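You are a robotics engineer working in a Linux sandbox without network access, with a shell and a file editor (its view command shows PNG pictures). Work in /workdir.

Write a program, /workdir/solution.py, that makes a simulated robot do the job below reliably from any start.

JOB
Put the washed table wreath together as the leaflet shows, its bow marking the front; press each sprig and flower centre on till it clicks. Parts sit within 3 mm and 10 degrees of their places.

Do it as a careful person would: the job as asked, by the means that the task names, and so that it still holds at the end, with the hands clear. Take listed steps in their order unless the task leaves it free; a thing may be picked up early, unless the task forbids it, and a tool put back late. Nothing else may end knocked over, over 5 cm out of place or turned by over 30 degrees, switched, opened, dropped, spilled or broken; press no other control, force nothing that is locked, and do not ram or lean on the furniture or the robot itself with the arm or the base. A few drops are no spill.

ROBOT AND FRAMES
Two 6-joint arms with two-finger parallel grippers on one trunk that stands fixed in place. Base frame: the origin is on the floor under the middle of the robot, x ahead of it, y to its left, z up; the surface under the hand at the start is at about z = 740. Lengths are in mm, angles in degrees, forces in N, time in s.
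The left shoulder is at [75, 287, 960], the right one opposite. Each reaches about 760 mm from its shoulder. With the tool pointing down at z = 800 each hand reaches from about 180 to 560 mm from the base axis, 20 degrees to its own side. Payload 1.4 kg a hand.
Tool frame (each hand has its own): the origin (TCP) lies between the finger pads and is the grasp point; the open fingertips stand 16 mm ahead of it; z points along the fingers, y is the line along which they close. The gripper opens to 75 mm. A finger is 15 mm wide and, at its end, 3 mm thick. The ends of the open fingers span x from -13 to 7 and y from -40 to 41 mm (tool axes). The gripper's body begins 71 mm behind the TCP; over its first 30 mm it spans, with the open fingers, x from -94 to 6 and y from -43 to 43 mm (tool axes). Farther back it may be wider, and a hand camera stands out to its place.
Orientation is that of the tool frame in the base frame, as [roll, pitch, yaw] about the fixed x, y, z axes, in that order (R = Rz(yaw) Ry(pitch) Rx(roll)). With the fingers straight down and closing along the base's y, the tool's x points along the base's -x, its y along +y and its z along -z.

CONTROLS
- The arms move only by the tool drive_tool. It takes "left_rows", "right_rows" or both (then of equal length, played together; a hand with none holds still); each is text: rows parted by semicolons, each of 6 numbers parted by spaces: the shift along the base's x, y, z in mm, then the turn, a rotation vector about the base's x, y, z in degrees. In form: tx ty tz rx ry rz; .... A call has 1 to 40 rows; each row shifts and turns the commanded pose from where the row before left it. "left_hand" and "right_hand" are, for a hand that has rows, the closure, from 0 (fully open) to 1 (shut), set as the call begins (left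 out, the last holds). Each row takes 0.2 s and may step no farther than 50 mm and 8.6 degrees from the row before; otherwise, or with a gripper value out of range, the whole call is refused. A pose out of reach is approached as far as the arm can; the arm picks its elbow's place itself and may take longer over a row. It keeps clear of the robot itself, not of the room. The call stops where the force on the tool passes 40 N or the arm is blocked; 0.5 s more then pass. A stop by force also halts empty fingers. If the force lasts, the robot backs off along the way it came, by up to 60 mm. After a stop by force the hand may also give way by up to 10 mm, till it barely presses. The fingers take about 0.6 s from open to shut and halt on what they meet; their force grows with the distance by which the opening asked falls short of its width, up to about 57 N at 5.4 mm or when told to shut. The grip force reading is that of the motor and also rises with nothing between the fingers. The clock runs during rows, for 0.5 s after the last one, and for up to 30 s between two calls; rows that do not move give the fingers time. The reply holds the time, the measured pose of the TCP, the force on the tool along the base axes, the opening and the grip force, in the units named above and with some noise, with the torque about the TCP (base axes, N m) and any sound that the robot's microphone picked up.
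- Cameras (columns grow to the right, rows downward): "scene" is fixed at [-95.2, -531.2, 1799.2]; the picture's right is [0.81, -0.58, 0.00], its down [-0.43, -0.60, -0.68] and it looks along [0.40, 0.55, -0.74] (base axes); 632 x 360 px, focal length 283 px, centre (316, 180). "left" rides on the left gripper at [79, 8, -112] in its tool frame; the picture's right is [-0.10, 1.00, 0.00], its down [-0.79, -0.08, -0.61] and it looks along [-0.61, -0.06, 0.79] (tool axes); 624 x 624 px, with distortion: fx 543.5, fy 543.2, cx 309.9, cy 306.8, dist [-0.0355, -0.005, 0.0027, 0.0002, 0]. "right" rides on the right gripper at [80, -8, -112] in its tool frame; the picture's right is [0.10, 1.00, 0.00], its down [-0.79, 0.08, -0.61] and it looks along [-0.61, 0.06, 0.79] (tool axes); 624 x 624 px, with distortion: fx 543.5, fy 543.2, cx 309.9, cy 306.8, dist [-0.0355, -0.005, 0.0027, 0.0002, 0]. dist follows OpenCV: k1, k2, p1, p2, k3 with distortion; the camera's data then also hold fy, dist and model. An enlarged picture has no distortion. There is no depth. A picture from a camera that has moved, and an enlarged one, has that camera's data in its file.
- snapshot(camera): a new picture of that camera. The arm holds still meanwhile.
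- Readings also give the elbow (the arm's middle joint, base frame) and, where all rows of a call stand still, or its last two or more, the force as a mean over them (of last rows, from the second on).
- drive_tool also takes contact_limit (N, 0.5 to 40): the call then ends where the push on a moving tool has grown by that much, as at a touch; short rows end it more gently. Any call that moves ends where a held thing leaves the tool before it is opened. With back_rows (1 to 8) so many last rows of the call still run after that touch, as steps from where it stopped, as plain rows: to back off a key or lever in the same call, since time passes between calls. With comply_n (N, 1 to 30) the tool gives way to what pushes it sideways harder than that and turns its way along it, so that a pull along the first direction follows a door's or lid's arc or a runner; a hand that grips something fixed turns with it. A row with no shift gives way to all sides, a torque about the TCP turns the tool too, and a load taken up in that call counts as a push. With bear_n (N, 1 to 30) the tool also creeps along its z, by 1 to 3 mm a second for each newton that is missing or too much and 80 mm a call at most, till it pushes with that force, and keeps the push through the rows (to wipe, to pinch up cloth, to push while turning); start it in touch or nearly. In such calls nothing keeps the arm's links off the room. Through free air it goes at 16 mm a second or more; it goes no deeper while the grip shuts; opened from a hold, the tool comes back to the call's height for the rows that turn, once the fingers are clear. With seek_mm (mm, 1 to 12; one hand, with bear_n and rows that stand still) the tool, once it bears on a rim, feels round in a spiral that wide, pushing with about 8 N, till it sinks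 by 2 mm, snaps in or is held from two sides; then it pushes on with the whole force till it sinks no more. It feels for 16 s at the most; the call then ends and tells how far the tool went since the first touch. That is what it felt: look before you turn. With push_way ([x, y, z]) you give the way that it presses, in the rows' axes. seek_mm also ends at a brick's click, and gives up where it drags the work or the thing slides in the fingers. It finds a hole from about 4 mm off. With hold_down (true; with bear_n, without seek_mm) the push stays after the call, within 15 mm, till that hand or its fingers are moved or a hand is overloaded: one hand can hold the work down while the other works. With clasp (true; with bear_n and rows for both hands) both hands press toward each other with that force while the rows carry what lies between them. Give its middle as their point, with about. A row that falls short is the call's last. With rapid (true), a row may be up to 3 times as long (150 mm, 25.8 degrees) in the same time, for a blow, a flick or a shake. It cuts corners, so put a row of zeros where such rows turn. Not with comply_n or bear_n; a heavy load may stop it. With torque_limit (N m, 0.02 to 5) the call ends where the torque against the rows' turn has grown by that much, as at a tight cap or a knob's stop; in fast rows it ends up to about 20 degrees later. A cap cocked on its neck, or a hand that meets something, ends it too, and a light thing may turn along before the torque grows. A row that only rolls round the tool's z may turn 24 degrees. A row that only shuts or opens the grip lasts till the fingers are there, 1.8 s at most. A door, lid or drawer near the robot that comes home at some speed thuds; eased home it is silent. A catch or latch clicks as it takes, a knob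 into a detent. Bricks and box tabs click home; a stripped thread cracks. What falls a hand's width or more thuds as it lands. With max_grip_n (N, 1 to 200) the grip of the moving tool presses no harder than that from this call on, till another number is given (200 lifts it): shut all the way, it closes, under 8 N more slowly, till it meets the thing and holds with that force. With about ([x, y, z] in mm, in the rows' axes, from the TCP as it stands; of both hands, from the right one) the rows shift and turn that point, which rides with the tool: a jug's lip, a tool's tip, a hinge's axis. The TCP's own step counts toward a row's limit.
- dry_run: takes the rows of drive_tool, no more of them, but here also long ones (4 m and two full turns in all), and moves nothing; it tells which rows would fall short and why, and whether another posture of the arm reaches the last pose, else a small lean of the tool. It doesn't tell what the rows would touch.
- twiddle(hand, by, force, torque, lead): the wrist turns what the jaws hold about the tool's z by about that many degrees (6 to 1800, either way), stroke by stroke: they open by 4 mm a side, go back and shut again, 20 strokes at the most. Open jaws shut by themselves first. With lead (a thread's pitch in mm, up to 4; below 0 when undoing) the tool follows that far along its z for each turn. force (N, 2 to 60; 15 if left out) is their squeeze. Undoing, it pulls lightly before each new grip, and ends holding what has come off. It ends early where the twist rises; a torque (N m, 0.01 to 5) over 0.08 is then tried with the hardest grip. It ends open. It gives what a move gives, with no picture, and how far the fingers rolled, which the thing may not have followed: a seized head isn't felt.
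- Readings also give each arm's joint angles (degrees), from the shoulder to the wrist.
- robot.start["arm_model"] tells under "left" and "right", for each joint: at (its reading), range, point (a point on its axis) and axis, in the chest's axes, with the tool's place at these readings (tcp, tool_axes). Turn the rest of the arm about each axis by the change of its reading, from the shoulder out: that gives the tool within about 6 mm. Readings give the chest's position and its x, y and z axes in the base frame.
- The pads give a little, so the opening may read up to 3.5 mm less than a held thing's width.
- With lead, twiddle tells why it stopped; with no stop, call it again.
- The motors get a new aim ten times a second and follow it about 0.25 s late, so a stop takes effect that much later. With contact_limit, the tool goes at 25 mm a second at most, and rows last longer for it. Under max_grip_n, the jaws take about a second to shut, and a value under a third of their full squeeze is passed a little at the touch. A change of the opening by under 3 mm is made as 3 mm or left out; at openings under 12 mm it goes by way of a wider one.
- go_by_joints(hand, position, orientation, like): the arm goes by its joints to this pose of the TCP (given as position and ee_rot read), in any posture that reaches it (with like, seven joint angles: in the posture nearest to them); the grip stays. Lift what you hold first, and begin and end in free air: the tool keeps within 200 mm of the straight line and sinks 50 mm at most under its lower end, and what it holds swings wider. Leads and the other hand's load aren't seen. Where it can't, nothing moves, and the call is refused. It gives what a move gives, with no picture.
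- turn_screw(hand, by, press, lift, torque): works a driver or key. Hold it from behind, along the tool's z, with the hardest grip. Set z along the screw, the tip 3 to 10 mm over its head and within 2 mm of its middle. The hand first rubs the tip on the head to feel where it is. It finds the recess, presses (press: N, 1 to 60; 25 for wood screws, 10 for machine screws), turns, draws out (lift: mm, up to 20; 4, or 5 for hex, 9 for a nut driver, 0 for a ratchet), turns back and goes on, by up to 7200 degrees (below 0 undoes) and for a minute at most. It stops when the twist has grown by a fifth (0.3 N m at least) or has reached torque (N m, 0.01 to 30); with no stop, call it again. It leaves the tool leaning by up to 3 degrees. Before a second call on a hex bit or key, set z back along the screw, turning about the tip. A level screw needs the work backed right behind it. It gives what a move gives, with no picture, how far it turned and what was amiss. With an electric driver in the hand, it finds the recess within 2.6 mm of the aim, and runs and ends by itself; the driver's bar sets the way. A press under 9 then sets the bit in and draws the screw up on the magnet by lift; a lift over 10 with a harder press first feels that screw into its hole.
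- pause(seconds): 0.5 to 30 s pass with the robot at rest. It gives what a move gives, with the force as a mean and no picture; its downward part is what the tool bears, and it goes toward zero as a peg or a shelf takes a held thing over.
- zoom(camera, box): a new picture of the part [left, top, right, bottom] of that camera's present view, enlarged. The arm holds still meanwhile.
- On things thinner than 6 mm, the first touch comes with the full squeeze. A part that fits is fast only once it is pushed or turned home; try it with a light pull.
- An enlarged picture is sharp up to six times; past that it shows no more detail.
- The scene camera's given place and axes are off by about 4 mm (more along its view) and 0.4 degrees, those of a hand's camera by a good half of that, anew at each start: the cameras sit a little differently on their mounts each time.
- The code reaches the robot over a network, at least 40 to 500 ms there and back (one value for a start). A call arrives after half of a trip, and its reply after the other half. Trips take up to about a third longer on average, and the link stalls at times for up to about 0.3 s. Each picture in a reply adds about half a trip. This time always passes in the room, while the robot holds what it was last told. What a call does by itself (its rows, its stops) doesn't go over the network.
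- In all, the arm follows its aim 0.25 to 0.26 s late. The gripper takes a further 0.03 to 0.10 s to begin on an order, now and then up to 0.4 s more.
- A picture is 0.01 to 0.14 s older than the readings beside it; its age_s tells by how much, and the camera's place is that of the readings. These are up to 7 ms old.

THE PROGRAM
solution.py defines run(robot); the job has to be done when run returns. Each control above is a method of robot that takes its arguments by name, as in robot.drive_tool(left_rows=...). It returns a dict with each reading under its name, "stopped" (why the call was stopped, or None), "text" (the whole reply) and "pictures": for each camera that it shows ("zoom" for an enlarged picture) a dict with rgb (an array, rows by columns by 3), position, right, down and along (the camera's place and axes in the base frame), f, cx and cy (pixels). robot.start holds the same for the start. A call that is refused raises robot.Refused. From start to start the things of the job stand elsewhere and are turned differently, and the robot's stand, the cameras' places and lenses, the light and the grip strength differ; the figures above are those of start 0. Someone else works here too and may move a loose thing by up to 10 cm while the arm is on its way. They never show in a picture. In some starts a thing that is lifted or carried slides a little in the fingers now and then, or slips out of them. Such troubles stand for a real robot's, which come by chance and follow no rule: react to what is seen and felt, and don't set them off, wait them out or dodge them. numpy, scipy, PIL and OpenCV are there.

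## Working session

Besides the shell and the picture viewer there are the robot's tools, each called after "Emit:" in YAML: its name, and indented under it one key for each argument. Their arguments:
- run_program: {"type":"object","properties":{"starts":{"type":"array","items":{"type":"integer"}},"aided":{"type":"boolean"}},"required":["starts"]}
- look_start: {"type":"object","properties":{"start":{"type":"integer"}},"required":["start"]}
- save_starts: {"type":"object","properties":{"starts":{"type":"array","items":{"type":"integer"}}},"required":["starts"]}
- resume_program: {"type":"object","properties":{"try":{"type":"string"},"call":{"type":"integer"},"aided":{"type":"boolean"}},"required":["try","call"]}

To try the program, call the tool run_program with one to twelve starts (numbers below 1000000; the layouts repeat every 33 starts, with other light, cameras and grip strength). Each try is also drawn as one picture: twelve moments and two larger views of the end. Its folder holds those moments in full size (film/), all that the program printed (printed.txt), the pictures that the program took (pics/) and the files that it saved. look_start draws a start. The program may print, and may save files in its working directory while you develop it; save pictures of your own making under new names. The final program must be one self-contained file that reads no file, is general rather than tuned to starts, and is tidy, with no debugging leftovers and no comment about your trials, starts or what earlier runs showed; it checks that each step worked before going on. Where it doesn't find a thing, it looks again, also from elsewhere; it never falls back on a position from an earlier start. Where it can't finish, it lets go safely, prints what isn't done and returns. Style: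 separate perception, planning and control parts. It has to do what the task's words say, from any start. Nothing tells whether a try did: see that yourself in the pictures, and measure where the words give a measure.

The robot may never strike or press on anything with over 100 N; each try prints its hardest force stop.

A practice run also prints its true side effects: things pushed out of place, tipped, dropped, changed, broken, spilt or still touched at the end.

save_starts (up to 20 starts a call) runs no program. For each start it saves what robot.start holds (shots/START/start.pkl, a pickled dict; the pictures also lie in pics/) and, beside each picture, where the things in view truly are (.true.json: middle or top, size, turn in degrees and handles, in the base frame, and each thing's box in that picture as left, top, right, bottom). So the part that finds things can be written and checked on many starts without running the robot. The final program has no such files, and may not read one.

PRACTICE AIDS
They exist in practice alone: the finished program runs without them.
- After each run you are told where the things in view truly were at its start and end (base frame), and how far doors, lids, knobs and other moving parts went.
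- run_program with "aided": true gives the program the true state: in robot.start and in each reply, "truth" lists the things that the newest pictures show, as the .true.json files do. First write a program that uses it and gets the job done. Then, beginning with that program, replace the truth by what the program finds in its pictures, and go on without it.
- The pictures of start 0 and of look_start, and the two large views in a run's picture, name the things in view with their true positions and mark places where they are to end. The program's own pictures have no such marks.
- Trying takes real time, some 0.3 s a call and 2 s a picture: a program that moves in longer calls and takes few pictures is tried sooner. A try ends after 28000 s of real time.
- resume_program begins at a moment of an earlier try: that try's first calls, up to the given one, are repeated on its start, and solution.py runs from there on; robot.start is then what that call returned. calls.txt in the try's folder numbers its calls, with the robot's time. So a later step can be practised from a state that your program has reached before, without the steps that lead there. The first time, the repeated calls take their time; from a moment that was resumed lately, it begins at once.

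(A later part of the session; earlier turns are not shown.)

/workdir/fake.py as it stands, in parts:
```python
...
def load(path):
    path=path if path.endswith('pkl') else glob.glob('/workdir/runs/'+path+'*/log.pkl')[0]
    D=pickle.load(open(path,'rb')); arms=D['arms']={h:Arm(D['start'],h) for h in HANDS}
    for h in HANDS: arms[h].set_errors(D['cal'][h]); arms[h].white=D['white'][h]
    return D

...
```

```bash
cd /workdir && cat src/80_job.py
```

```text
# ======================================================================================
# THE JOB
# ======================================================================================

class Job:
    def __init__(self, robot):
        self.arms = [Arm(robot.start, hand) for hand in HANDS]
        self.world = World()
        self.driver = Driver(robot, self.arms, self.world)
        self.shunned, self.pressed = [], Counter()

    # ---- getting to know the table

    def find_ring(self):
        """Look round with both hands till the ring shows, and fit its pegs."""
        for aim in ([440, 50, RING_TOP], [440, 200, RING_TOP], [440, -120, RING_TOP], [580, 50, RING_TOP], [320, 50, RING_TOP]):
            for arm in self.arms:
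                target = np.array(aim, float)
                for _ in range(2):
                    joints, cameras = viewpoints(arm, target, (340, 400), self.driver.obstacles(arm), rows=(-110,), gap=40)
                    if not len(joints):
                        break
                    self.driver.go(arm, joints[np.argmin(travel(joints, arm.home) - elevation(cameras, target))])
                    view = self.driver.look(arm)
                    middle, score = spot_ring(view, view.hidden)
                    fit = fit_ring(view, pose(middle), 30, np.arange(0, 90, 3)) if score > 0.4 else None
                    if fit:
                        self.driver.go_home(arm)
                        return pose(apply(fit[0], RING_TOP * Z) * [1, 1, 0], turn(Z, bearing(fit[0][:3, 0])))
                    if score < 0.3:
                        break
                    target = middle + RING_TOP * Z
                self.driver.go_home(arm)
        raise NoWay("the ring wasn't found")

    def pictures_from(self, arm, postures):
        """A picture from each of the postures that the arm can get to."""
        for joints in postures:
            if self.driver.try_to_go(arm, joints):
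                yield self.driver.look(arm)

    def measure_ring(self):
        """See the ring from many sides: that gives its place, its bow, and what is off in each arm."""
        ring, sightings, votes = self.find_ring(), [], np.zeros(4)
        self.world.ring, self.world.room = ring, room_solids(ring, False)
        for arm in self.arms:
            whites = []
            for view in self.pictures_from(arm, in_short_order(arm.joints, varied_views(arm, ring, self.driver.obstacles(arm), 7))):
                fit = fit_ring(view, ring) or fit_ring(view, ring, 100, np.arange(-12, 13, 3))
                if fit:
                    sightings.append((arm, view.joints, inverse(view.pose) @ fit[0]))
                    votes += bow_votes(view, fit[0])
                    whites.append(plate_colour(view, fit[0]))
                    ring = calibrate(self.arms, sightings, ring)
            arm.white = np.median(whites, 0)
            self.driver.go_home(arm)
        self.world.ring = ring @ pose(rotation=turn(Z, 90 * votes.argmax()))

    def look_over(self, arm, area, most):
        cells = level_cells(area, 25.0, 755.0).reshape(-1, 3)
        self.driver.go_home(self.driver.other(arm))
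        return list(self.pictures_from(arm, covering_views(arm, cells, self.driver.obstacles(arm), most)))

    def survey(self):
        """Look over the table on both sides of the ring: the trays, the parts, and what else stands there."""
        world, (x, y) = self.world, self.world.ring[:2, 3]
        sides = ((y + 130, y + 580), (y - 580, y - 130))
        views = [self.look_over(arm, ((x - 190, x + 290), (low + 15, high - 30)), 8) for arm, (low, high) in zip(self.arms, sides)]
        trays = [find_tray(Evidence(own), ((x - 200, x + 400), side)) for own, side in zip(views, sides)]
        world.trays = [tray for tray in trays if tray is not None]
        evidence, area = Evidence(views[0] + views[1]), ((x - 200, x + 400), (y - 580, y + 580))
        world.loose = []
        world.loose = find_parts(evidence.without_ring(world), world.wanted(), area, world)
        world.tray_pegs = [apply(tray, [a, b, 756.0]) for tray in trays[:1] if tray is not None for a in (-108, -36, 36, 108) for b in (-43, 43)]
        world.tray_pegs += [np.r_[part.middle[:2], 760] for part in world.loose if part.family == "flower" and part.middle[2] > RIM_TOP]
        world.bare, clutter = find_clutter(evidence, area, world)
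        world.room, world.surveyed = room_solids(world.ring, True) + clutter, True

    def search_near(self, spot):
        """Find the parts round a spot anew."""
        world, area = self.world, ((spot[0] - 150, spot[0] + 150), (spot[1] - 150, spot[1] + 150))
        arm = min(self.arms, key=lambda each: norm(each.kinematics.base - spot))
        evidence = Evidence(self.look_over(arm, area, 4))
        world.loose = [part for part in world.loose if np.abs(part.middle - spot)[:2].max() > 140]
        wanted = world.wanted() - Counter(part.kind for part in world.loose)
        world.loose += find_parts(evidence.without_ring(world).without(world.loose), wanted, area, world)

    def find_ring_again(self):
        """The ring is no longer where it was: look for it round that place."""
        x, y = self.world.ring[:2, 3]
        arm = min(self.arms, key=lambda each: (bool(each.held), norm(each.kinematics.base[:2] - [x, y])))
        ring = find_wreath(Evidence(self.look_over(arm, ((x - 130, x + 130), (y - 130, y + 130)), 4)), self.world)
        if ring is None:
            raise NoWay("the ring wasn't found again")
        self.world.ring = ring

    # ---- handling one part

    def close_look(self, errand):
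        """Look at the part from above and from just over it; tells whether it still lies as was planned for."""
        arm, part, driver = errand.pick.arm, errand.part, self.driver
        over = arm.solve(shifted(part.frame @ errand.pick.hold.tools(errand.pick.spin), RISE * Z))
        joints, cameras = viewpoints(arm, part.middle, (200, 260), self.world.solids(), rows=(-120,))
        views = []
        if len(joints):
            driver.go(arm, joints[np.argmin(travel(joints, over) / 2 - elevation(cameras, part.middle))])
            views.append(driver.look(arm))
        driver.go(arm, over)
        views.append(driver.look(arm))
        frame, worth = refit(views, part, self.world, self.world.loose, 6.0)
        if worth < 0.5:
            raise Moved(part)
        before, part.frame = copy(part), frame
        part.views = views + (part.views if norm(part.middle - before.middle) < 22 else [])
        return norm(part.middle - before.middle) < 8 and angle_between(part.axis, before.axis) < 20

    def pick_up(self, errand):
        arm, part, driver = errand.pick.arm, errand.part, self.driver
        grips = find_grips(arm, part.frame, [errand.pick.hold], self.world, RISE, part)
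        if not grips:
            return False
        grip = grips[0]
        tool = part.frame @ grip.hold.tools(grip.spin)
        if np.abs(arm.solve(shifted(tool, RISE * Z)) - arm.joints).max() > 12:
            driver.go(arm, arm.solve(shifted(tool, RISE * Z)))
        driver.line(arm, shifted(tool, (RISE - 8) * Z), opening=grip.opening)
        if driver.line(arm, shifted(tool, 8 * Z), 6.0, contact_limit=15) and driver.land(arm, run_up(arm, tool, tool[:3, 3], 8.0)(8, 0, 6)):
            driver.grip(arm, 0)
            if grip.hold.matches(arm.width):
                self.world.loose.remove(part)
                arm.grasp(part, grip.hold)
                driver.shift(arm, RISE * Z)
                return True
        part.views = []
        self.withdraw(arm, grip.opening, RISE * Z)
        return False

    def withdraw(self, arm, opening, step):
        """Open the fingers a little, move them away, and open them fully."""
        self.driver.grip(arm, opening)
        self.driver.shift(arm, step)
        self.driver.grip(arm, WIDE_OPEN)

    def check_in_hand(self, arm, views, exactly):
        """Measure how the part sits in the fingers; tells whether that is about as was thought."""
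        in_hand, worth = locate_held(views, arm, self.world)
        ends = np.array([0 * Z, arm.held.length * Z])
        steady = norm(apply(in_hand, ends) - apply(arm.in_hand, ends)).max() < 9
        if worth > 0.3 and (exactly or not steady):
            arm.place_in_hand(in_hand)
        return steady or worth <= 0.3

    def hand_over(self, meeting):
        giver, taker, hold, driver = meeting.giver, meeting.taker, meeting.hold, self.driver
        back, part = pose(-BACK_OFF * Z), giver.held
        driver.go(giver, meeting.joints)
        driver.go(taker, taker.solve(part.frame @ hold.tools(meeting.spin) @ back))
        self.check_in_hand(giver, [driver.look(arm) for arm in self.arms], False)
        tool = part.frame @ hold.tools(meeting.spin)
        driver.line(taker, tool @ back, opening=hold.width + 18)
        if driver.line(taker, tool, 6.0, contact_limit=15):
            driver.grip(taker, 0)
            if hold.matches(taker.width) and giver.held:
                taker.grasp(giver.release(), hold)
        leaver = taker if giver.held else giver
        self.withdraw(leaver, hold.width + 16 if giver.held else giver.hold.width + 16, -BACK_OFF * leaver.tool[:3, 2])
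        if giver.held:
            raise NoWay("a part couldn't be passed to the other hand")

    def set_down(self, arm, frame, grip):
        driver, tool = self.driver, frame @ grip.hold.tools(grip.spin)
        driver.go(arm, arm.solve(shifted(tool, RISE * Z)))
        driver.line(arm, shifted(tool, -1.5 * Z), 5.0, contact_limit=12)
        self.world.loose.append(Part(arm.release().kind, frame))
        self.withdraw(arm, grip.opening, RISE * Z)

    def free_hands(self):
        for arm in self.arms:
            if arm.held:
                self.set_down(arm, *plan_setting_down(arm, self.world))

    def put_grip(self, arm, seat):
        grips = seat_grips(arm, seat, self.world, [ActualHold(arm)])
        if not grips:
            raise NoWay(f"the {arm.held.kind} part can't be fitted as it is held")
        return grips[0]

    def take_aim(self, arm, seat, grip):
        """Hold the part over its seat and measure both; tells whether both were about where they should be."""
        driver, helper, world = self.driver, self.driver.other(arm), self.world
        tool = seat.frame(world.ring) @ grip.hold.tools(grip.spin)
        driver.go(arm, arm.solve(shifted(tool, (seat.depth + HOVER) * Z)))
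        views, target = [driver.look(arm)], apply(seat.frame(world.ring), seat.depth * Z)
        for joints in side_views(helper, arm, target, driver.obstacles(helper) + arm.solids(arm.solve(tool)), world, 2):
            if driver.try_to_go(helper, joints):
                views.append(driver.look(helper, (target + arm.held.frame[:3, 3]) / 2, 200))
        ring, share = locate_ring(views, world, arm)
        if share < 0.27:
            self.find_ring_again()
            return False
        level = pose(rotation=turn(Z, bearing(ring[:3, 0])))
        world.ring = shifted(level, (apply(ring, seat.spot + seat.depth * Z) - apply(level, seat.spot)) * [1, 1, 0])
        return self.check_in_hand(arm, views, True)

    def engage(self, arm, seat, tool):
        """Lower the part onto its seat, trying spots round the aim; tells whether it slid all the way on."""
        driver, search, inset = self.driver, Search(1.3, 1.5), 5.0
        entered = shifted(tool, (seat.depth - inset) * Z)
        mouth = apply(entered, arm.in_hand[:3, 3])

        def offset():
            return arm.held.frame[:3, 3] - mouth
        if not driver.line(arm, shifted(entered, 14 * Z), contact_limit=15):
            return False
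        for _ in range(6):
            aim = search.best()
            ramp = run_up(arm, shifted(entered, aim), mouth + aim, 14.0)
            for _ in range(3):
                if not driver.land(arm, ramp(14, inset + 2, 6)):
                    return False
                if norm((offset() - aim)[:2]) < 0.9:
                    break
            search.missed(offset())
            driver.follow(arm, ramp(inset + 2, 0, 5)[1:])
            if offset()[2] < inset / 2:
                driver.line(arm, shifted(arm.tool, (inset - seat.depth - offset()[2]) * Z), 2.5)
                if offset()[2] < inset - seat.depth + 3:
                    return True
                driver.shift(arm, (seat.depth + 2) * Z, 4.0)
        return False

    def fit_on(self, arm, seat):
        for _ in range(5):
            grip = self.put_grip(arm, seat)
            if self.take_aim(arm, seat, grip):
                self.driver.clicked = False
                if self.engage(arm, seat, seat.frame(self.world.ring) @ ActualHold(arm).tools(grip.spin)):
                    arm.release()
                    self.withdraw(arm, grip.opening, (seat.depth + HOVER) * Z)
                    seat.filled, seat.clicked = True, seat.clicks and self.driver.clicked
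                    return
                self.driver.shift(arm, (seat.spot[2] + seat.depth + HOVER - arm.held.frame[2, 3]) * Z)
        raise NoWay(f"a {seat.kind} part didn't go on")

    def press_home(self, seat):
        """Press on the part's top with the shut fingertips, harder and harder till it clicks."""
        driver, grips = self.driver, plan_presses(seat, self.arms, self.world)
        if not grips:
            raise NoWay(f"no way found to press a {seat.kind} part home")
        grip = grips[min(self.pressed[seat], len(grips) - 1)]
        self.pressed[seat] += 1
        arm, tool = grip.arm, seat.frame(self.world.ring) @ grip.hold.tools(grip.spin)
        tip = np.insert(grip.hold.point, 1, 0)
        top = apply(tool, tip) - OVER_TOP * Z
        driver.grip(arm, 0)
        driver.go(arm, arm.solve(shifted(tool, PRESS_RISE * Z)))
        driver.clicked = False
        if driver.line(arm, shifted(tool, 12 * Z), contact_limit=15) and driver.land(arm, run_up(arm, tool, top, 12.0)(12, 2, 6)):
            driver.line(arm, shifted(tool, -OVER_TOP * Z), 2.0)
            posture = driver.servos[arm].goal
            driver.bear_down(arm, posture, top, 2)
            seat.filled = apply(arm.tool, tip)[2] > top[2] - 7
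            for force in (16, 21, 26, 30) if seat.filled else ():
                if not driver.bear_down(arm, posture, top, force) or driver.clicked:
                    break
            driver.bear_down(arm, posture, top, 0)
        driver.line(arm, shifted(tool, PRESS_RISE * Z))
        driver.grip(arm, WIDE_OPEN)
        seat.clicked = seat.filled and driver.clicked

    def run_errand(self, errand):
        """Tells whether the part was brought where it was to go."""
        if not self.close_look(errand) or not self.pick_up(errand):
            return False
        for meeting in errand.meetings:
            self.hand_over(meeting)
        arm = errand.put.arm
        if errand.seat:
            self.fit_on(arm, errand.seat)
        else:
            grips = find_grips(arm, errand.spot, [ActualHold(arm)], self.world, RISE, slacks=(12,))
            self.set_down(arm, *((errand.spot, grips[0]) if grips else plan_setting_down(arm, self.world)))
        return True

    def advance(self, seats):
        """Do the next thing toward finishing these seats; after a setback, take stock."""
        for seat in seats:
            if seat.filled:
                return self.press_home(seat)
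        parts = [part for part in self.world.loose if any(seat.kind == part.kind for seat in seats)]
        if not parts:
            return self.survey()
        errand = plan_errand(parts, seats, self.arms, self.world, self.shunned)
        try:
            if self.run_errand(errand):
                return
        except (Moved, Dropped) as trouble:
            return self.search_near(trouble.part.middle)
        except NoWay:
            self.free_hands()
        self.shunned.append((errand.part, errand.pick.arm.hand, errand.pick.hold))

    def work(self):
        for arm in self.arms:
            self.driver.go_home(arm)
        self.measure_ring()
        self.survey()
        for step in self.world.steps:
            for _ in range(3 * len(step) + 8):
                seats = [seat for seat in step if not seat.done]
                if seats:
                    self.advance(seats)
            if not all(seat.done for seat in step):
                raise NoWay("a step of the leaflet couldn't be finished")
        for arm in self.arms:
            self.driver.go_home(arm)


def run(robot):
    Job(robot).work()
```

```bash
cd /workdir && cat /tmp/sumr.py; ls runs | tail -12; for s in 33 35 36; do echo == $s; tail -4 runs/019_start$s/notes.txt | cut -c1-300; cat runs/019_start$s/printed.txt | tail -3; done
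```

```text
import sys,re,glob
for run in sys.argv[1:]:
  for f in sorted(glob.glob('/workdir/runs/'+run+'*/notes.txt')):
    L=open(f).read().split('\n'); print('==',f.split('/')[3]); err=None
    for l in L:
        l=re.sub(r' +',' ',l.replace('est-true','').replace('np.float64','')).replace('[ ','[').replace(' ]',']'); show=False
        if l.startswith('ERRAND'): err=l; show=False
        elif l.startswith(' inhand'):
            v=re.findall(r'\[([^\]]*)\]',l); w=float(l.split()[2])
            show=w<0.35 or 'False' in l or (len(v)>2 and 6<max(abs(float(x)) for x in v[0].split()+v[1].split())<40)
        elif l.startswith(' aim'): show='False' in l or float(re.search(r'\(\d, ([\d.]+)\) d',l).group(1))<0.45 or '(1, 0.' in l
        elif l.startswith(' engage'):
            show='False' in l or l.count('[')>8; l=l[:18]+f' n{l.count("[")} '+l[-60:]
        elif l.startswith(' press'):
            show='False' in l or l.count('[')>5; l=re.sub(r'\[[-\d.]+ [-\d.]+ ','[',l)
        elif l.startswith((' look',' pick')): show='False' in l
        elif l.startswith((' !',' XX','search','REFIND',' set_down','FINAL')): show=True
        elif l.startswith('survey'): show=int(l.split()[1])>90 or l.count(': 4')!=3 or l.count(': 2')!=2
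        if show:
            if err: print(err[7:120]); err=None
            print('  ',l[:170])
018_start37
018_start38
018_start39
018_start40
019_start33
019_start35
019_start36
019_start37
019_start40
019_start41
019_start42
019_start43
== 33
    if DEV['rounds'] - sum(s.filled + s.clicked for st in job.world.steps for s in st) > 14 or sum('XX' in n for n in DEV['notes']) > 5 or DEV['time'] > 2400 or max(job.pressed.values(), default=0) > 3: raise SystemError('dev guard')
                                                                                                                                                                                                           ^^^^^^^^^^^^^^^^^^^^^^^^^^^^^^
SystemError: dev guard

SystemError: dev guard

cpu 52 wall 877 views 106 calls 444 [1, 4, 3, 0, 0]
== 35
    if DEV['rounds'] - sum(s.filled + s.clicked for st in job.world.steps for s in st) > 14 or sum('XX' in n for n in DEV['notes']) > 5 or DEV['time'] > 2400 or max(job.pressed.values(), default=0) > 3: raise SystemError('dev guard')
                                                                                                                                                                                                           ^^^^^^^^^^^^^^^^^^^^^^^^^^^^^^
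SystemError: dev guard

SystemError: dev guard

cpu 67 wall 1459 views 158 calls 735 [1, 4, 4, 4, 3]
== 36
    if DEV['rounds'] - sum(s.filled + s.clicked for st in job.world.steps for s in st) > 14 or sum('XX' in n for n in DEV['notes']) > 5 or DEV['time'] > 2400 or max(job.pressed.values(), default=0) > 3: raise SystemError('dev guard')
                                                                                                                                                                                                           ^^^^^^^^^^^^^^^^^^^^^^^^^^^^^^
SystemError: dev guard

SystemError: dev guard

cpu 60 wall 1090 views 116 calls 538 [1, 4, 4, 0, 0]
```

```bash
cd /workdir && python3 /tmp/sumr.py 019_start40 019_start41 019_start42 019_start43 | cut -c1-260
```

```text
== 019_start40
127 t282 berry [375.4 261.2 759.3] ly r h22p135 c5 o41 ['h49p15'] l c3 
    XX 128 close_look NoWay the right arm didn't get where it was sent
128 t287 berry [295.6 351.6 758.9] ly l h22p105 c2 o47 ['h49p30'] r c3 
    XX 139 hand_over NoWay the right arm didn't get where it was sent
    set_down 144 [258.9 221.3 755.5] [-0. -1. 0.]
144 t333 berry [258.9 190.8 755.5] ly r h22p-75 c1 o47 ['h49p30'] l c3 
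    XX 148 close_look NoWay the right arm didn't get where it was sent
148 t345 berry [258.9 190.8 755.5] ly r h22p-60 c1 o47 ['h49p30'] l c3 
    XX 150 close_look NoWay the right arm didn't get where it was sent
150 t350 berry [258.9 190.8 755.5] ly r h22p-75 c7 o47 ['h49p30'] l c3 
    XX 152 close_look NoWay the right arm didn't get where it was sent
152 t354 berry [483.2 290.4 759.6] ly l h22p-75 c8 o47 ['h49p15'] r c3 
    engage 188 True [ n9 .9]f0 [-0.0 -2.2 13.3]f-0 [0.4 -0.1 7.3]f0 [-0.5 0.4 0.5]f-0
245 t544 berry [258.9 190.8 755.5] ly l h22p120 c8 o47 ['h49p45'] r c3 
    press 293 True True r p26 c14 [15.7]f3 [6.1]f-1 [2.3]f1 [1.2]f5 [-3.4]f17* [1.5]f-2
293 t636 leaf [361.7 376.5 774.9] up l h49p15 c0 o47 [] l c3 
    look False [6.5 0.1 -15.] [6.3 2.8 -14.1] tilt 0
297 t648 leaf [282.3 290.8 774.5] up r h49p45 c0 o47 [] r c3 
    XX 299 close_look NoWay the right arm didn't get where it was sent
== 019_start41
69 t172 candle [449.5 -209. 795.4] up r h64p30 c1 o65 [] r c4 
   REFIND 93 [5.8 88.2] 2.3
    aim 93 False (0, 0) (3, 0.17) dseat [5.8 88.2]
    XX 93 run_errand NoWay the candle part can't be fitted as it is held
    set_down 98 [426.8 -300.4 744.] [0. 0. 1.]
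159 t386 berry [513.7 377.6 760.7] ly l h22p-90 c0 o47 ['h49p30'] r c3 
    press 205 True True r p26 c14 [5.8]f0 [7.7]f-0 [2.8]f-0 [2.1]f6 [-3.5]f18* [4.5]f-1
205 t484 berry [616.4 306.7 760.3] ly l h49p-45 c2 o47 ['h22p-150', 'h49p30'] l c3 
    engage 258 True [ n14 0.6]f1 [-2.1 0.6 13.4]f0 [-0.1 -0.0 8.4]f0 [-0.2 -0.7 0.8]f1
272 t630 berry [641. 449.8 760.3] ly l h22p-60 c7 o47 [] l c1 STAGE
    pick 276 False w 75.1 False
330 t762 leaf [500.2 427.5 774.9] up l h49p15 c0 o47 [] l c3 
    look False [5. 0. -15.5] [5.6 -0.5 -14.6] tilt 0
334 t774 leaf [428. 342.3 774.9] up l h49p15 c0 o47 [] l c3 
    look False [4.8 -0.1 -15.1] [5.2 -1.9 -14.1] tilt 0
338 t786 leaf [709.6 346.4 756.7] ly l h22p135 c0 o47 ['h49p45'] r c3 
    inhand 352 0.66 True [6.8 -4.8 1.9] tilt 65 -> [6.8 -4.8 1.9] tilt 65 [0. 0. 0.] 0.0
    inhand 364 0.61 False [0.7 -0.4 9.8] tilt 3 -> [-1.7 -1.2 0.7] tilt 3 [5.5 2.3 7.1] 6.8
    aim 364 False (2, 0) (3, 0.87) dseat [0.5 -0.4]
    XX 364 run_errand NoWay the leaf part can't be fitted as it is held
    set_down 369 [474.8 -291.4 744.] [0. 0. 1.]
369 t867 leaf [474.8 -291.4 774.5] up r h49p45 c0 o47 [] r c3 
    ! call 385 ['engage', 'line'] {'stopped in row 4 (right hand)': "the force on the tool changed by as much as was asked; the commanded pose now lies on the row's line, as
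    engage 385 False n0  engage 385 False
    press 415 True True l p18 c20 [11.4]f0 [6.6]f-1 [1.8]f1 [0.8]f5 [-4.5]f17* [1.8]f-1
415 t969 leaf [505.2 427.5 759.4] ly l h22p-75 c1 o47 ['h49p45'] r c3 
    look False [-0.8 -0.4 15.2] [4.9 -0.9 0.7] tilt 0
419 t979 leaf [504.4 427.2 774.7] up l h49p30 c2 o47 [] l c3 
    press 454 True True l p18 c12 [15.9]f2 [7.1]f0 [1.9]f0 [0.8]f4 [-3.5]f18* [1.6]f-2
454 t1054 leaf [432.8 342.2 759.9] ly l h22p-90 c1 o47 ['h49p45'] r c3 
    look False [-2.7 -0.7 15.1] [3.6 -1.6 0.9] tilt 0
== 019_start42
94 t220 berry [667.5 307.1 754.7] ly l h22p-60 c1 o47 ['h49p30'] r c3 
    inhand 122 0.48 True [0.7 0.4 6.1] tilt 2 -> [-0.9 0.6 0.8] tilt 2 [4. 2.7 3.7] 3.1
    press 142 True True r p18 c12 [14.5]f1 [7.1]f0 [1.5]f1 [1.0]f4 [-2.0]f19* [1.9]f-3
142 t321 berry [516.6 261.2 761.5] ly l h49p-60 c1 o47 ['h22p-150', 'h49p30'] l c3 
    press 202 True True r p18 c17 [16.4]f2 [6.0]f-0 [1.7]f1 [1.1]f6 [-2.2]f17* [1.6]f-2
202 t459 berry [482.2 204. 760.1] ly l h22p-90 c2 o47 ['h49p15'] r c3 
    press 245 True True r p10 c10 [15.1]f2 [6.2]f0 [1.6]f0 [1.3]f5 [-1.6]f17* [1.3]f-2
245 t545 berry [427.6 342.7 759.6] ly l h22p135 c18 o47 ['h49p15'] r c3 
    inhand 271 0.55 True [1.2 -1.2 7.2] tilt 2 -> [0.3 -1.1 0.5] tilt 2 [1.8 1.1 6.5] 1.5
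325 t711 leaf [338. 246.3 774.9] up r h49p45 c0 o47 [] r c3 
    XX 326 close_look NoWay the right arm didn't get where it was sent
326 t716 leaf [338. 246.3 774.9] up l h49p30 c1 o47 [] l c3 
    look False [17. 20.7 0.3] [-13.4 0.6 16.2] tilt 90
330 t727 leaf [355. 266.9 775.2] up l h49p15 c2 o47 [] l c3 
    look False [14.9 1. -15.3] [1.4 1.5 0.9] tilt 90
334 t737 leaf [425.8 218.7 759.8] ly l h22p-90 c0 o47 ['h49p30'] r c3 
    look False [-4.7 15.6 14.] [-7.2 -4.1 14.8] tilt 90
338 t746 leaf [421.2 234.2 773.8] up l h49p30 c1 o47 [] l c3 
    look False [3.8 3.1 -14.6] [-3.4 -1. 0.2] tilt 90
342 t759 leaf [552.5 263. 758.2] ly l h22p120 c1 o47 ['h49p45'] r c3 
    look False [14.5 -7.6 1.4] [-1.4 5.1 0.6] tilt 90
346 t770 leaf [425. 237.3 759.2] ly l h22p-75 c2 o47 ['h49p30'] r c3 
    press 391 True True r p18 c13 [16.0]f2 [4.1]f-1 [2.2]f0 [0.9]f4 [-2.5]f14* [1.3]f-2
391 t863 leaf [369.8 267.9 759.9] ly l h22p135 c4 o47 ['h49p15'] r c3 
    engage 426 True [ n10 .8]f-1 [-0.6 -2.0 14.4]f-0 [0.1 -1.8 6.8]f1 [0.4 -2.0 0.6]f0
    press 441 True True r p10 c11 [16.8]f1 [6.6]f0 [1.6]f2 [1.3]f6 [-1.7]f18* [2.4]f-1
441 t962 leaf [567.1 255.4 759.6] ly l h22p105 c12 o41 ['h49p30'] r c4 
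    look False [3.3 -4.4 -1.3] [1.9 0.7 -0.7] tilt 90
== 019_start43
94 t215 berry [448.4 366.8 761.2] ly l h22p-105 c2 o47 ['h49p45'] r c3 
    press 142 True True l p26 c16 [31.5]f-1 [16.2]f2 [6.0]f2 [1.9]f0 [1.3]f4 [-3.2]f16 [-6.8]f20* [1.2]f0
142 t313 berry [516.3 357.7 760.8] ly l h22p120 c5 o41 ['h49p45'] r c3 
    inhand 156 0.64 True [2.8 -6.7 2.5] tilt 44 -> [2.8 -6.7 2.5] tilt 44 [0. 0. 0.] 0.0
    inhand 169 0.56 True [-1. -2. 6.6] tilt 3 -> [0.3 -1.9 0.7] tilt 3 [2.5 -2.2 5.8] 3.6
    ! call 170 ['engage', 'line'] {'stopped in row 5 (right hand)': "the force on the tool changed by as much as was asked; the commanded pose now lies on the row's line, as
    engage 170 False n0  engage 170 False
    press 198 True True l p18 c16 [17.0]f2 [7.1]f1 [2.1]f0 [1.3]f4 [-1.7]f15 [-3.3]f21* [1.1]f-2
255 t545 berry [702.9 429.4 757.2] ly l h49p-45 c7 o41 ['h22p-120', 'h49p15'] l c3 
    pick 259 False w 74.8 False
    XX 259 plan_errand NoWay no way found to bring a berry part to its place
```

```bash
cd /workdir && for s in 33 35 36 40 41 42; do echo == $s $(grep -c ERRAND runs/019_start$s/notes.txt) errands $(grep -c '^   press' runs/019_start$s/notes.txt) presses $(grep -c XX runs/019_start$s/notes.txt) XX $(grep -c '^   look False' runs/019_start$s/notes.txt) lookF $(grep -c 'pick .* False w' runs/019_start$s/notes.txt) pickF; tail -1 runs/019_start$s/printed.txt; done; sed -n '/ERRAND 3[0-9][0-9]/,$p' runs/019_start33/notes.txt | cut -c1-170 | grep -v '^  File\|^    ' | head -60
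```

```text
== 33 15 errands 7 presses 1 XX 4 lookF 3 pickF
cpu 52 wall 877 views 106 calls 444 [1, 4, 3, 0, 0]
== 35 19 errands 11 presses 2 XX 1 lookF 0 pickF
cpu 67 wall 1459 views 158 calls 735 [1, 4, 4, 4, 3]
== 36 14 errands 9 presses 3 XX 0 lookF 3 pickF
cpu 60 wall 1090 views 116 calls 538 [1, 4, 4, 0, 0]
== 40 12 errands 4 presses 7 XX 1 lookF 0 pickF
cpu 46 wall 685 views 73 calls 299 [1, 4, 0, 0, 0]
== 41 15 errands 7 presses 3 XX 4 lookF 1 pickF
cpu 65 wall 1065 views 117 calls 491 [1, 4, 3, 0, 0]
== 42 15 errands 7 presses 2 XX 6 lookF 0 pickF
cpu 51 wall 930 views 103 calls 445 [1, 4, 3, 0, 0]
ERRAND 304 t656 leaf [555.2 290.3 774.9] up l h49p15 c0 o47 [] l c3 
   look True [4.  3.  0.1] est-true [6.2 0.3 1. ] tilt 0
   pick 313 True w 29.8 [-0.9  0.  -0. ]
   inhand 320 0.63 True est-true [ 4.5 -3.   1. ] tilt 1 -> est-true [ 2.3 -1.   1.1] tilt 1 [ 4.4 -0.8 -1.3] 3.2
   aim 320 True (2, 0) (3, 0.5) dseat [ 0.6 -0.1]
   engage 325 True [-0.4 1.3 13.4]f1 [0.5 -0.4 14.1]f0 [-0.2 -0.7 7.0]f0 [0.4 -1.0 1.4]f3
   press 339 True True l p18 c11 [1.1 0.1 5.7]f1 [1.7 -2.5 3.0]f1 [1.5 -2.2 1.2]f6 [-0.6 -0.4 -2.2]f17* [0.5 -0.8 1.9]f-3
ERRAND 339 t726 leaf [410.8 377.8 774.8] up l h49p15 c0 o47 [] l c3 
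   look False [  5.8   0.1 -15. ] est-true [-67.3  27.9   0.8] tilt 90
ERRAND 343 t739 leaf [416.7 377.9 759.8] ly l h22p-90 c1 o47 ['h49p15'] r c3 
   look False [-2.2  1.4 15. ] est-true [-69.5  29.3  15.8] tilt 90
ERRAND 347 t748 leaf [414.4 379.2 774.8] up l h49p30 c2 o47 [] l c3 
   look False [  3.7  -2.1 -11.8] est-true [-65.8  27.2   4. ] tilt 90
ERRAND 351 t761 leaf [418.2 377.2 763. ] ly l h22p-75 c3 o47 ['h49p15'] r c3 
   look False [-3.3  2.1 11.9] est-true [-69.   29.3  15.9] tilt 90
ERRAND 355 t772 leaf [414.9 379.3 774.9] up l h49p45 c4 o47 [] l c3 
   look True [ 0.5 -4.1 -0.2] est-true [-68.6  25.2  15.7] tilt 90
   pick 364 True w 30.7 [-0.4  0.  -1.3]
   inhand 370 0.65 True est-true [ 30.6 -35.6  64.9] tilt 0 -> est-true [ 28.5 -32.   63.9] tilt 0 [ 4.2  4.  -2.9] 4.8
   aim 370 True (2, 2) (3, 0.87) dseat [-0.3 -0.3]
   engage 376 True [0.3 1.7 13.0]f0 [-0.4 1.1 14.1]f1 [0.1 -0.5 14.4]f-0 [0.1 0.2 6.4]f0 [0.4 0.1 0.9]f2
   press 390 True True l p18 c16 [-0.2 -0.2 7.1]f0 [1.6 -0.5 2.0]f1 [1.0 -0.3 1.2]f3 [-0.5 0.1 -3.1]f16* [1.7 -0.8 2.1]f-1
ERRAND 390 t841 leaf [262.4 485.  754.9] ly l h49p75 c0 o47 ['h22p-120', 'h49p0'] l c3 
   look True [-0.6 -3.5 -0.4] est-true [-0.2  0.5 -0.5] tilt 90
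   pick 399 True w 29.8 [2.2 0.  0.4]
   inhand 404 0.57 True est-true [ 1.9 -0.7  0.2] tilt 91 -> est-true [ 1.9 -0.7  0.2] tilt 91 [0. 0. 0.] 0.0
   handed 410 w 30.5 [ 0.8  0.  -2.4]
   inhand 415 0.59 True est-true [-1.3 -0.5  2.5] tilt 97 -> est-true [-1.3 -0.5  2.5] tilt 97 [0. 0. 0.] 0.0
   handed 421 w 30.5 [-1.2  0.  -0.8]
   inhand 425 0.46 True est-true [ 4.  -0.5  3.3] tilt 1 -> est-true [ 1.7 -1.3  1.7] tilt 1 [ 2.8 -1.6  1.6] 1.7
   aim 425 True (2, 3) (2, 0.48) dseat [-0.1 -0.5]
   engage 429 True [-0.4 0.8 13.6]f-0 [0.6 -1.3 6.1]f1 [0.9 -1.5 1.5]f3
   press 444 True True l p10 c12 [-0.5 -1.3 15.2]f2 [0.6 -0.2 5.3]f1 [0.6 -1.4 1.7]f1 [0.5 -1.2 1.2]f4 [-1.8 -0.6 -1.9]f18* [1.2 -1.1 1.3]f-2
   b = before(*a, **k) if before else None
SystemError: dev guard
```

```bash
cd /workdir && cat > /tmp/errs.py <<'E'
import pickle,sys,numpy as np
np.set_printoptions(precision=1,suppress=True,linewidth=200)
D=pickle.load(open(f'/workdir/runs/{sys.argv[1]}/log.pkl','rb'))
a,b=int(sys.argv[2]),int(sys.argv[3])
E={e[0]:e for e in D['errs']}
for n,name,r in D['calls']:
    if a<=n<=b:
        e=E.get(n); h=e[1] if e else None
        if h: print(n,name,h,'err',e[2],'J',np.array(r[h+'_joint angles']),'P',np.array(r[h+'_position']),'F',np.array(r[h+'_force']),r['stopped'] or '', [str(v)[:100] for k,v in r.items() if 'joints allow' in k])
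        else: print(n,name)
E
python3 /tmp/errs.py 019_start40 126 152; python3 /tmp/errs.py 019_start40 297 299;  python3 /tmp/errs.py 019_start42 325 327; python3 /tmp/errs.py 019_start36 337 340;  python3 /tmp/errs.py 019_start36 470 475
```

```text
126 drive_tool left err [ 0.2  0.3 -0.2  0.4  0.2  0.2] J [ 39.9  18.3   0.  107.1  38.6  89.3  -1.4] P [336.6  68.  874. ] F [-0.5 -0.2 -2.2]  ['[120.0, -120.0]']
127 drive_tool
128 drive_tool left err [-0.1  0.1  0.7 -0.2 -0.5 -0. ] J [  2.1  -2.8   0.  106.3  79.1  90.7  -9.2] P [265.4 301.4 987. ] F [ 0.4 -1.  -1.5]  ['[110.0, -140.0]']
129 drive_tool left err [ 0.1 -0.2 -0.4  0.4  0.3 -0.1] J [-36.2  13.3   0.  133.2  43.1  74.2  66.9] P [280.9 357.2 828.6] F [-0.7 -1.2  1.7]  ['[200.0, -50.0]']
130 snapshot
131 drive_tool left err [-0.2  0.4 -0.2 -0.1  0.  -0. ] J [ -9.6  -0.8   0.  142.   28.9  99.4  33.1] P [278.3 340.4 826.1] F [ 4.1 -0.5 -0.4]  ['[160.0, -90.0]']
132 snapshot
133 drive_tool left err [-0.  -0.1 -0.1 -0.2  0.2  0.1] J [-11.5   2.7   0.  140.6  29.1  98.6  35.4] P [279.3 344.2 818.4] F [-1.3 -1.3  1.3]  ['[170.0, -80.0]']
134 drive_tool left err [ 0.1 -0.4 -0.  -0.1  0.2 -0.1] J [-11.7  12.    0.  144.7  15.9  98.7  35.6] P [278.2 344.9 772. ] F [0.1 0.  1.9]  ['[170.0, -80.0]']
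135 drive_tool left err [ 0.1 -0.2 -0.1 -0.2  0.4  0.1] J [-11.4  13.6   0.  145.3  13.5  98.4  35.4] P [278.8 343.1 764.9] F [-0.5  0.3  1.4]  ['[170.0, -80.0]']
136 drive_tool
137 drive_tool left err [-0.3  0.3 -0.2  0.4 -0.2 -0.3] J [-10.8   0.9   0.  139.7  30.8  99.   36. ] P [282.8 343.3 827.6] F [-2.   0.8 -3.3]  ['[170.0, -80.0]']
138 drive_tool right err [-0.3 -0.1  0.6 -0.  -0.1 -0. ] J [  9.7  -3.6   0.  107.2  77.7  91.5  -3.8] P [ 264.4 -272.1  985.1] F [-0.9  0.  -2.4]  ['[130.0, -120.0]']
139 drive_tool left err [ 0.4  0.  -0.2 -0.2  1.   0.2] J [ 51.5   6.7   0.  153.6 -54.1  85.9 -22. ] P [318.4 -18.3 905. ] F [0.9 0.  3.4]  ['[90.0, -140.0]']
140 drive_tool left err [ 0.3  0.1 -0.1  0.2  0.   0.3] J [ 25.3  -0.4   0.  142.7  33.9  76.1 -65.1] P [252.5 207.6 821. ] F [-3.3  0.5 -0.1]  ['[50.0, -200.0]']
141 drive_tool left err [ 0.3  0.7 -0.1 -0.6  0.   0.1] J [ 25.6  12.5   0.  148.3  15.4  76.1 -64.8] P [250.4 207.5 760.4] F [-0.5  0.4  6.7]  ['[30.0, -200.0]']
142 drive_tool
143 drive_tool left err [ 0.4  0.9 -0.3  0.1  0.2  0.3] J [ 25.2  -0.9   0.  143.   33.5  75.9 -65.1] P [252.9 207.3 821.8] F [-2.1  0.2 -2.5]  ['[50.0, -200.0]']
144 drive_tool
145 drive_tool left err [-0.6  0.4  0.6 -0.4 -0.4 -0.6] J [  2.7  -3.1   0.  106.3  79.3  90.6  -8.6] P [263.9 298.8 988. ] F [-0.2 -1.2 -2.9]  ['[110.0, -130.0]']
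146 drive_tool right err [ 0.2 -0.9  2.  -1.2  0.1  0.4] J [56.9 74.4  0.  25.6 82.  72.7 87.8] P [265.8 182.9 828.4] F [-4.5 -7.1  0.6]  ['[20.0, 0.0]']
147 drive_tool right err [ 0.  -0.2 -0.6  0.5  0.2 -0.1] J [57.  73.8  0.  27.9 80.4 72.7 88.3] P [264.3 182.5 822.8] F [ 1.7  2.4 -0.2]  ['[20.0, 0.0]']
148 snapshot
149 drive_tool right err [-0.2 -0.7  0.8 -0.  -0.2 -0.1] J [51.5 53.9  0.  59.1 64.1 60.7 99.1] P [277.1 165.3 877.8] F [ 2.5  2.3 -0.8]  ['[10.0, -60.0]']
150 snapshot
151 drive_tool right err [-0.   0.8 -1.8  1.   0.3 -0.1] J [57.1 72.5  0.  29.8 79.6 72.7 88.4] P [263.5 182.7 826.8] F [0.6 0.2 0.3]  ['[20.0, 0.0]']
152 snapshot
297 snapshot
298 drive_tool right err [-0.   0.1 -0.  -0.1  0.1  0.4] J [ 57.3  56.    0.   53.2  49.9  64.1 104.7] P [276.1 242.8 896.1] F [-2.  -3.3  0.4]  ['[10.0, -40.0]']
299 snapshot
325 drive_tool
326 drive_tool left err [-0.  -0.2  0.2  0.1 -0.1 -0. ] J [  1.3  -2.6   0.  106.9  79.   89.4  -7.7] P [262.8 299.7 984.1] F [ 2.8 -0.9  0.5]  ['[110.0, -130.0]']
327 drive_tool left err [-0.1 -0.4  0.1 -0.3  0.1 -0. ] J [ 32.8  12.8   0.  130.5  41.5 106.6 -86.4] P [320.1 238.6 837. ] F [0.6 0.7 1.9]  ['[30.0, -220.0]']
337 drive_tool left err [ 0.2 -3.4  5.6 -3.4  0.4  0.1] J [  -6.8   81.     0.    21.3   80.1  120.3 -102.2] P [575.6 483.3 811. ] F [2.9 0.7 1.3]  ['[10.0, 0.0]']
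338 drive_tool left err [ 0.   2.1 -2.5  2.4 -0.1  0. ] J [  -6.7   75.7    0.    29.1   74.5  120.7 -102.1] P [581.7 484.  825.6] F [-13.2  -0.7   0.6]  ['[10.0, 0.0]']
339 drive_tool left err [-0.  -2.6  2.6 -2.2 -0.3  0.1] J [  -6.6   80.4    0.    24.1   79.   120.9 -102.1] P [572.2 482.8 806.4] F [ 7.2  0.5 -1.5]  ['[10.0, 0.0]']
340 drive_tool
470 drive_tool left err [ 0.   0.1  0.4 -0.1 -0.  -0.4] J [-18.3  62.3   0.   67.9  16.4  63.4 -31.3] P [624.2 429.8 755.5] F [ 2.5 -0.8 -0.1]  ['[80.0, -150.0]']
471 drive_tool
472 drive_tool left err [ 0.1 -0.1 -0.7  0.4  0.1  0.3] J [-18.3  56.1   0.   66.4  24.7  63.3 -31.9] P [620.7 429.  810. ] F [-1.6 -0.9 -2.3]  ['[80.0, -150.0]']
473 drive_tool right err [-0.3 -0.3 -1.   0.8 -0.6  0.2] J [ 10.   -5.5   0.  110.1  73.5  88.8  -6.8] P [ 268.4 -264.9  977.6] F [3.2 0.8 0.9]  ['[130.0, -120.0]']
474 drive_tool left err [-0.2 -0.1 -0.1 -0.5 -0.4 -0.2] J [ 36.8  39.5   0.  121.3 -66.2  67.6  15.9] P [451.2 -85.7 892.4] F [ 0.6 -0.4  1.8]  ['[130.0, -100.0]']
475 drive_tool left err [ 0.2 -0.1 -0.1 -0.5  0.2  0.5] J [ -0.1  16.9   0.  122.8  31.1  90.4  -4.9] P [356.7 305.5 820.8] F [ 0.2 -0.1  1.4]  ['[120.0, -130.0]']
```

```bash
cd /workdir && cat fake.py; cat /tmp/t3.py; cat /tmp/vs.py; ls shots | tr '\n' ' '
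```

```text
"""Offline helpers."""
import pickle,glob,time,sys
for f in sorted(glob.glob('/workdir/src/*.py')): exec(compile(open(f).read(),f,'exec'))
np.set_printoptions(precision=1,suppress=True,linewidth=200)
def load(path):
    path=path if path.endswith('pkl') else glob.glob('/workdir/runs/'+path+'*/log.pkl')[0]
    D=pickle.load(open(path,'rb')); arms=D['arms']={h:Arm(D['start'],h) for h in HANDS}
    for h in HANDS: arms[h].set_errors(D['cal'][h]); arms[h].white=D['white'][h]
    return D

def view_of(D,e):
    p=dict(e['pic']); p['rgb']=cv2.imdecode(p['rgb'],1); v=View(p); a=D['arms'][e['hand']]
    v.arm,v.joints=a,e['joints']; v.tool=a.tool_at(v.joints); v.pose=v.tool@a.mount; v.hidden=gripper_mask(v,v.tool,e['arms'][e['hand']]['width']); return v
def tile(ims,cols,w=620,out='/tmp/m1.png'):
    ims=[cv2.resize(np.ascontiguousarray(i),(w,int(w*ims[0].shape[0]/ims[0].shape[1])),interpolation=cv2.INTER_AREA) for i in ims]
    while len(ims)%cols: ims.append(0*ims[0])
    cv2.imwrite(out,np.vstack([np.hstack(ims[i:i+cols]) for i in range(0,len(ims),cols)])[...,::-1])
PAL=np.array([(0,0,0),(70,70,90),(150,100,50),(200,200,200),(255,240,170),(255,160,0),(255,255,0),(255,120,180),(130,60,255),(255,0,0),(0,255,255),(120,220,0),(0,90,50)],np.uint8)
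def mosaic(views,level,xr,yr):
    import warnings; warnings.simplefilter('ignore'); st=[]
    for v in views:
        cells,px,flat=top_down(v,level,xr,yr,1.0)
        ok=v.inside(px)&(sample(v.hidden,px)==0); f=flat/v.arm.white*200; f[~ok]=np.nan; st.append(f)
    return np.clip(np.nan_to_num(np.nanmedian(st,0)),0,255).astype(np.uint8)
def draw_part(im,proj,p,col=(255,0,255)):
    for pts in p.outline(): cv2.polylines(im,[np.round(cv2.convexHull(proj(pts).astype(np.float32))*16).astype(np.int32)],True,col,1,cv2.LINE_AA,4)
def world_of(s):
    w=pickle.load(open('/workdir/worlds.pkl','rb'))[s]; W=World(); W.ring=w['ring']; W.trays=w['trays']; W.tray_pegs=w['pegs']; W.bare=w['bare']; W.surveyed=True
    W.room=[Solid(pose((a+b)/2),(b-a)/2) for a,b in w['room']]; W.loose=[Part(k,f) for k,f in w['loose']]
    arms=[Arm(w['start'],h) for h in HANDS]
    for a in arms: a.set_errors(w['cal'][a.hand]); a.joints=a.solve(HOME[a.hand])
    return W,arms
def state_of(D,e):
    """World and arms as they were at this view."""
    W=World(); W.ring=e['ring']; W.loose=[Part(k,f) for k,f in e['loose']]; W.surveyed=True
    for st,fl in zip(W.steps,e['filled']):
        for s,f in zip(st,fl): s.filled=f
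    holder=None
    for h,a in D['arms'].items():
        r=e['arms'][h]; a.joints,a.width,a.held=r['joints'],r['width'],None
        if r['held']: a.held=Part(r['held'],None); a.hold=Hold(*r['hold']); a.place_in_hand(r['in_hand']); holder=a
    return W,holder
def groups(D,who):
    out=[]; last=None
    for e in D['views']:
        if e['who']==who:
            if last is None or last['who']!=who or e['n']-last['n']>4 or (who=='take_aim' and e['arms'][e['hand']]['held']): out.append([])
            out[-1].append(e)
        last=e
    return out
def true_of(D,es,p):
    T=[t for e in es for t in (e['truth'] or []) if 'size' in t]
    return min(T,key=lambda t:norm(t['centre']-p)) if T else None
def crop(v,c,mm,size=400):
    """crop round a point; gives the image and a projector"""
    h=mm*v.scale(c)/2; m=v.project(c); k=size/(2*h)
    im=cv2.warpAffine(v.rgb,np.array([[k,0,-k*(m[0]-h)],[0,k,-k*(m[1]-h)]]),(size,size),flags=cv2.INTER_CUBIC)
    return np.clip(255*(im/255.)**0.7,0,255).astype(np.uint8),lambda p:(v.project(p)-m+h)*k
def dots(im,px,col,r=1):
    for p in px: cv2.circle(im,tuple(np.round(p*8).astype(int).tolist()),r*8,col,-1,cv2.LINE_AA,3)
exec(open('/workdir/fake.py').read())
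for s in list(pickle.load(open('/workdir/worlds.pkl','rb')))[:12]:
    W,arms=world_of(s)
    for st in W.steps[:4]:
        for seat in st: seat.filled=True
    for seat in W.steps[4]: seat.filled=True
    out=[]
    for seat in W.steps[1]+W.steps[2]+W.steps[4]:
        for a in arms: a.joints=a.solve(seat.frame(W.ring)@pose(120*Z,tool_down(0,15))); a.joints=a.home if np.isnan(a.joints).any() else a.joints
        g=plan_presses(seat,arms,W); out.append(f"{g[0].arm.hand[0]}{g[0].hold.pitch}:{g[0].cost:.0f}/{len(g)}" if g else 'NONE')
    print(s,W.ring[:2,3],*out,[tuple(np.round(p[:2]-W.ring[:2,3]).astype(int).tolist()) for p in spare_spots(W,arms,3)])
import sys;sys.path.insert(0,'/workdir')
from fake import *
D=load(sys.argv[1]); a,b=int(sys.argv[2]),int(sys.argv[3]); w=int(sys.argv[4]) if len(sys.argv)>4 else 400
ims=[]
for e in D['views']:
    if a<=e['n']<=b:
        im=cv2.resize(view_of(D,e).rgb,(w,w),interpolation=cv2.INTER_AREA); im=np.clip(255*(im/255.)**0.75,0,255).astype(np.uint8); cv2.putText(im,f"{e['n']} {e['hand']} {e['who']}",(4,14),0,0.45,(255,0,0)); ims.append(im)
tile(ims,min(len(ims),1240//w),w)
0 1 10 11 2 3 4 5 6 7 8 9 
```

```bash
cd /workdir && python3 - <<'E'
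import json,glob,numpy as np
for s in sorted(int(x.split('/')[-1]) for x in glob.glob('shots/*')):
    T={}
    for f in glob.glob(f'shots/{s}/pics/*.true.json'):
        d=json.load(open(f)); d=d if isinstance(d,list) else d.get('things',d)
        for t in d: T[t['name']]=t
    if s==0: print(list(T)); print(T['wreath ring'])
    out=[]
    for n,t in T.items():
        if 'sprig' in n:
            c=np.array(t['centre']); r=np.hypot(c[0]-75,abs(c[1])-287)
            out.append((round(r),n[0],int(c[0]),int(c[1]),t['tilt']))
    print(s,T.get('wreath ring',{}).get('centre'),len(out),sorted(out)[-3:], 'near',sorted(out)[:1])
E
```

```text
['wreath ring', 'plastic flower', 'battery candle', 'berry sprig', 'leaf sprig', 'white drying tray']
{'name': 'wreath ring', 'centre': [416.0, 20.0, 779.0], 'size': [242.0, 242.0, 78.0], 'yaw': -139.0, 'tilt': 0, 'foot_top_z': [740.0, 818.0], 'box': [69, 123, 363, 402]}
0 [416.0, 20.0, 779.0] 2 [(275, 'b', 340, 360, 90), (346, 'l', 409, 377, 0)] near [(275, 'b', 340, 360, 90)]
1 [411.0, -46.0, 779.0] 2 [(327, 'l', 397, 345, 90), (453, 'b', 526, 249, 90)] near [(327, 'l', 397, 345, 90)]
2 [512.0, 44.0, 779.0] 2 [(330, 'b', 398, 356, 90), (403, 'l', 466, 386, 90)] near [(330, 'b', 398, 356, 90)]
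3 [472.0, 174.0, 779.0] 2 [(394, 'b', 387, 527, 0), (415, 'l', 369, 580, 0)] near [(394, 'b', 387, 527, 0)]
4 [434.0, -33.0, 779.0] 2 [(266, 'l', 337, 243, 0), (312, 'b', 383, 334, 90)] near [(266, 'l', 337, 243, 0)]
5 [494.0, 82.0, 779.0] 2 [(331, 'l', 390, 388, 90), (353, 'b', 389, 448, 90)] near [(331, 'l', 390, 388, 90)]
6 [425.0, 88.0, 779.0] 2 [(266, 'b', 267, 471, 90), (317, 'l', 359, 427, 0)] near [(266, 'b', 267, 471, 90)]
7 [380.0, -10.0, 779.0] 2 [(203, 'l', 278, 293, 0), (220, 'b', 286, 348, 90)] near [(203, 'l', 278, 293, 0)]
8 [477.0, 59.0, 779.0] 2 [(366, 'l', 437, 343, 0), (388, 'b', 437, 427, 0)] near [(366, 'l', 437, 343, 0)]
9 [394.0, -49.0, 779.0] 2 [(257, 'l', 329, 248, 0), (346, 'b', 416, 345, 90)] near [(257, 'l', 329, 248, 0)]
10 [509.0, 116.0, 779.0] 2 [(313, 'l', 366, 401, 90), (353, 'b', 386, 455, 90)] near [(313, 'l', 366, 401, 90)]
11 [402.0, 129.0, 779.0] 2 [(221, 'l', 265, 399, 90), (266, 'b', 272, 465, 90)] near [(221, 'l', 265, 399, 90)]
```

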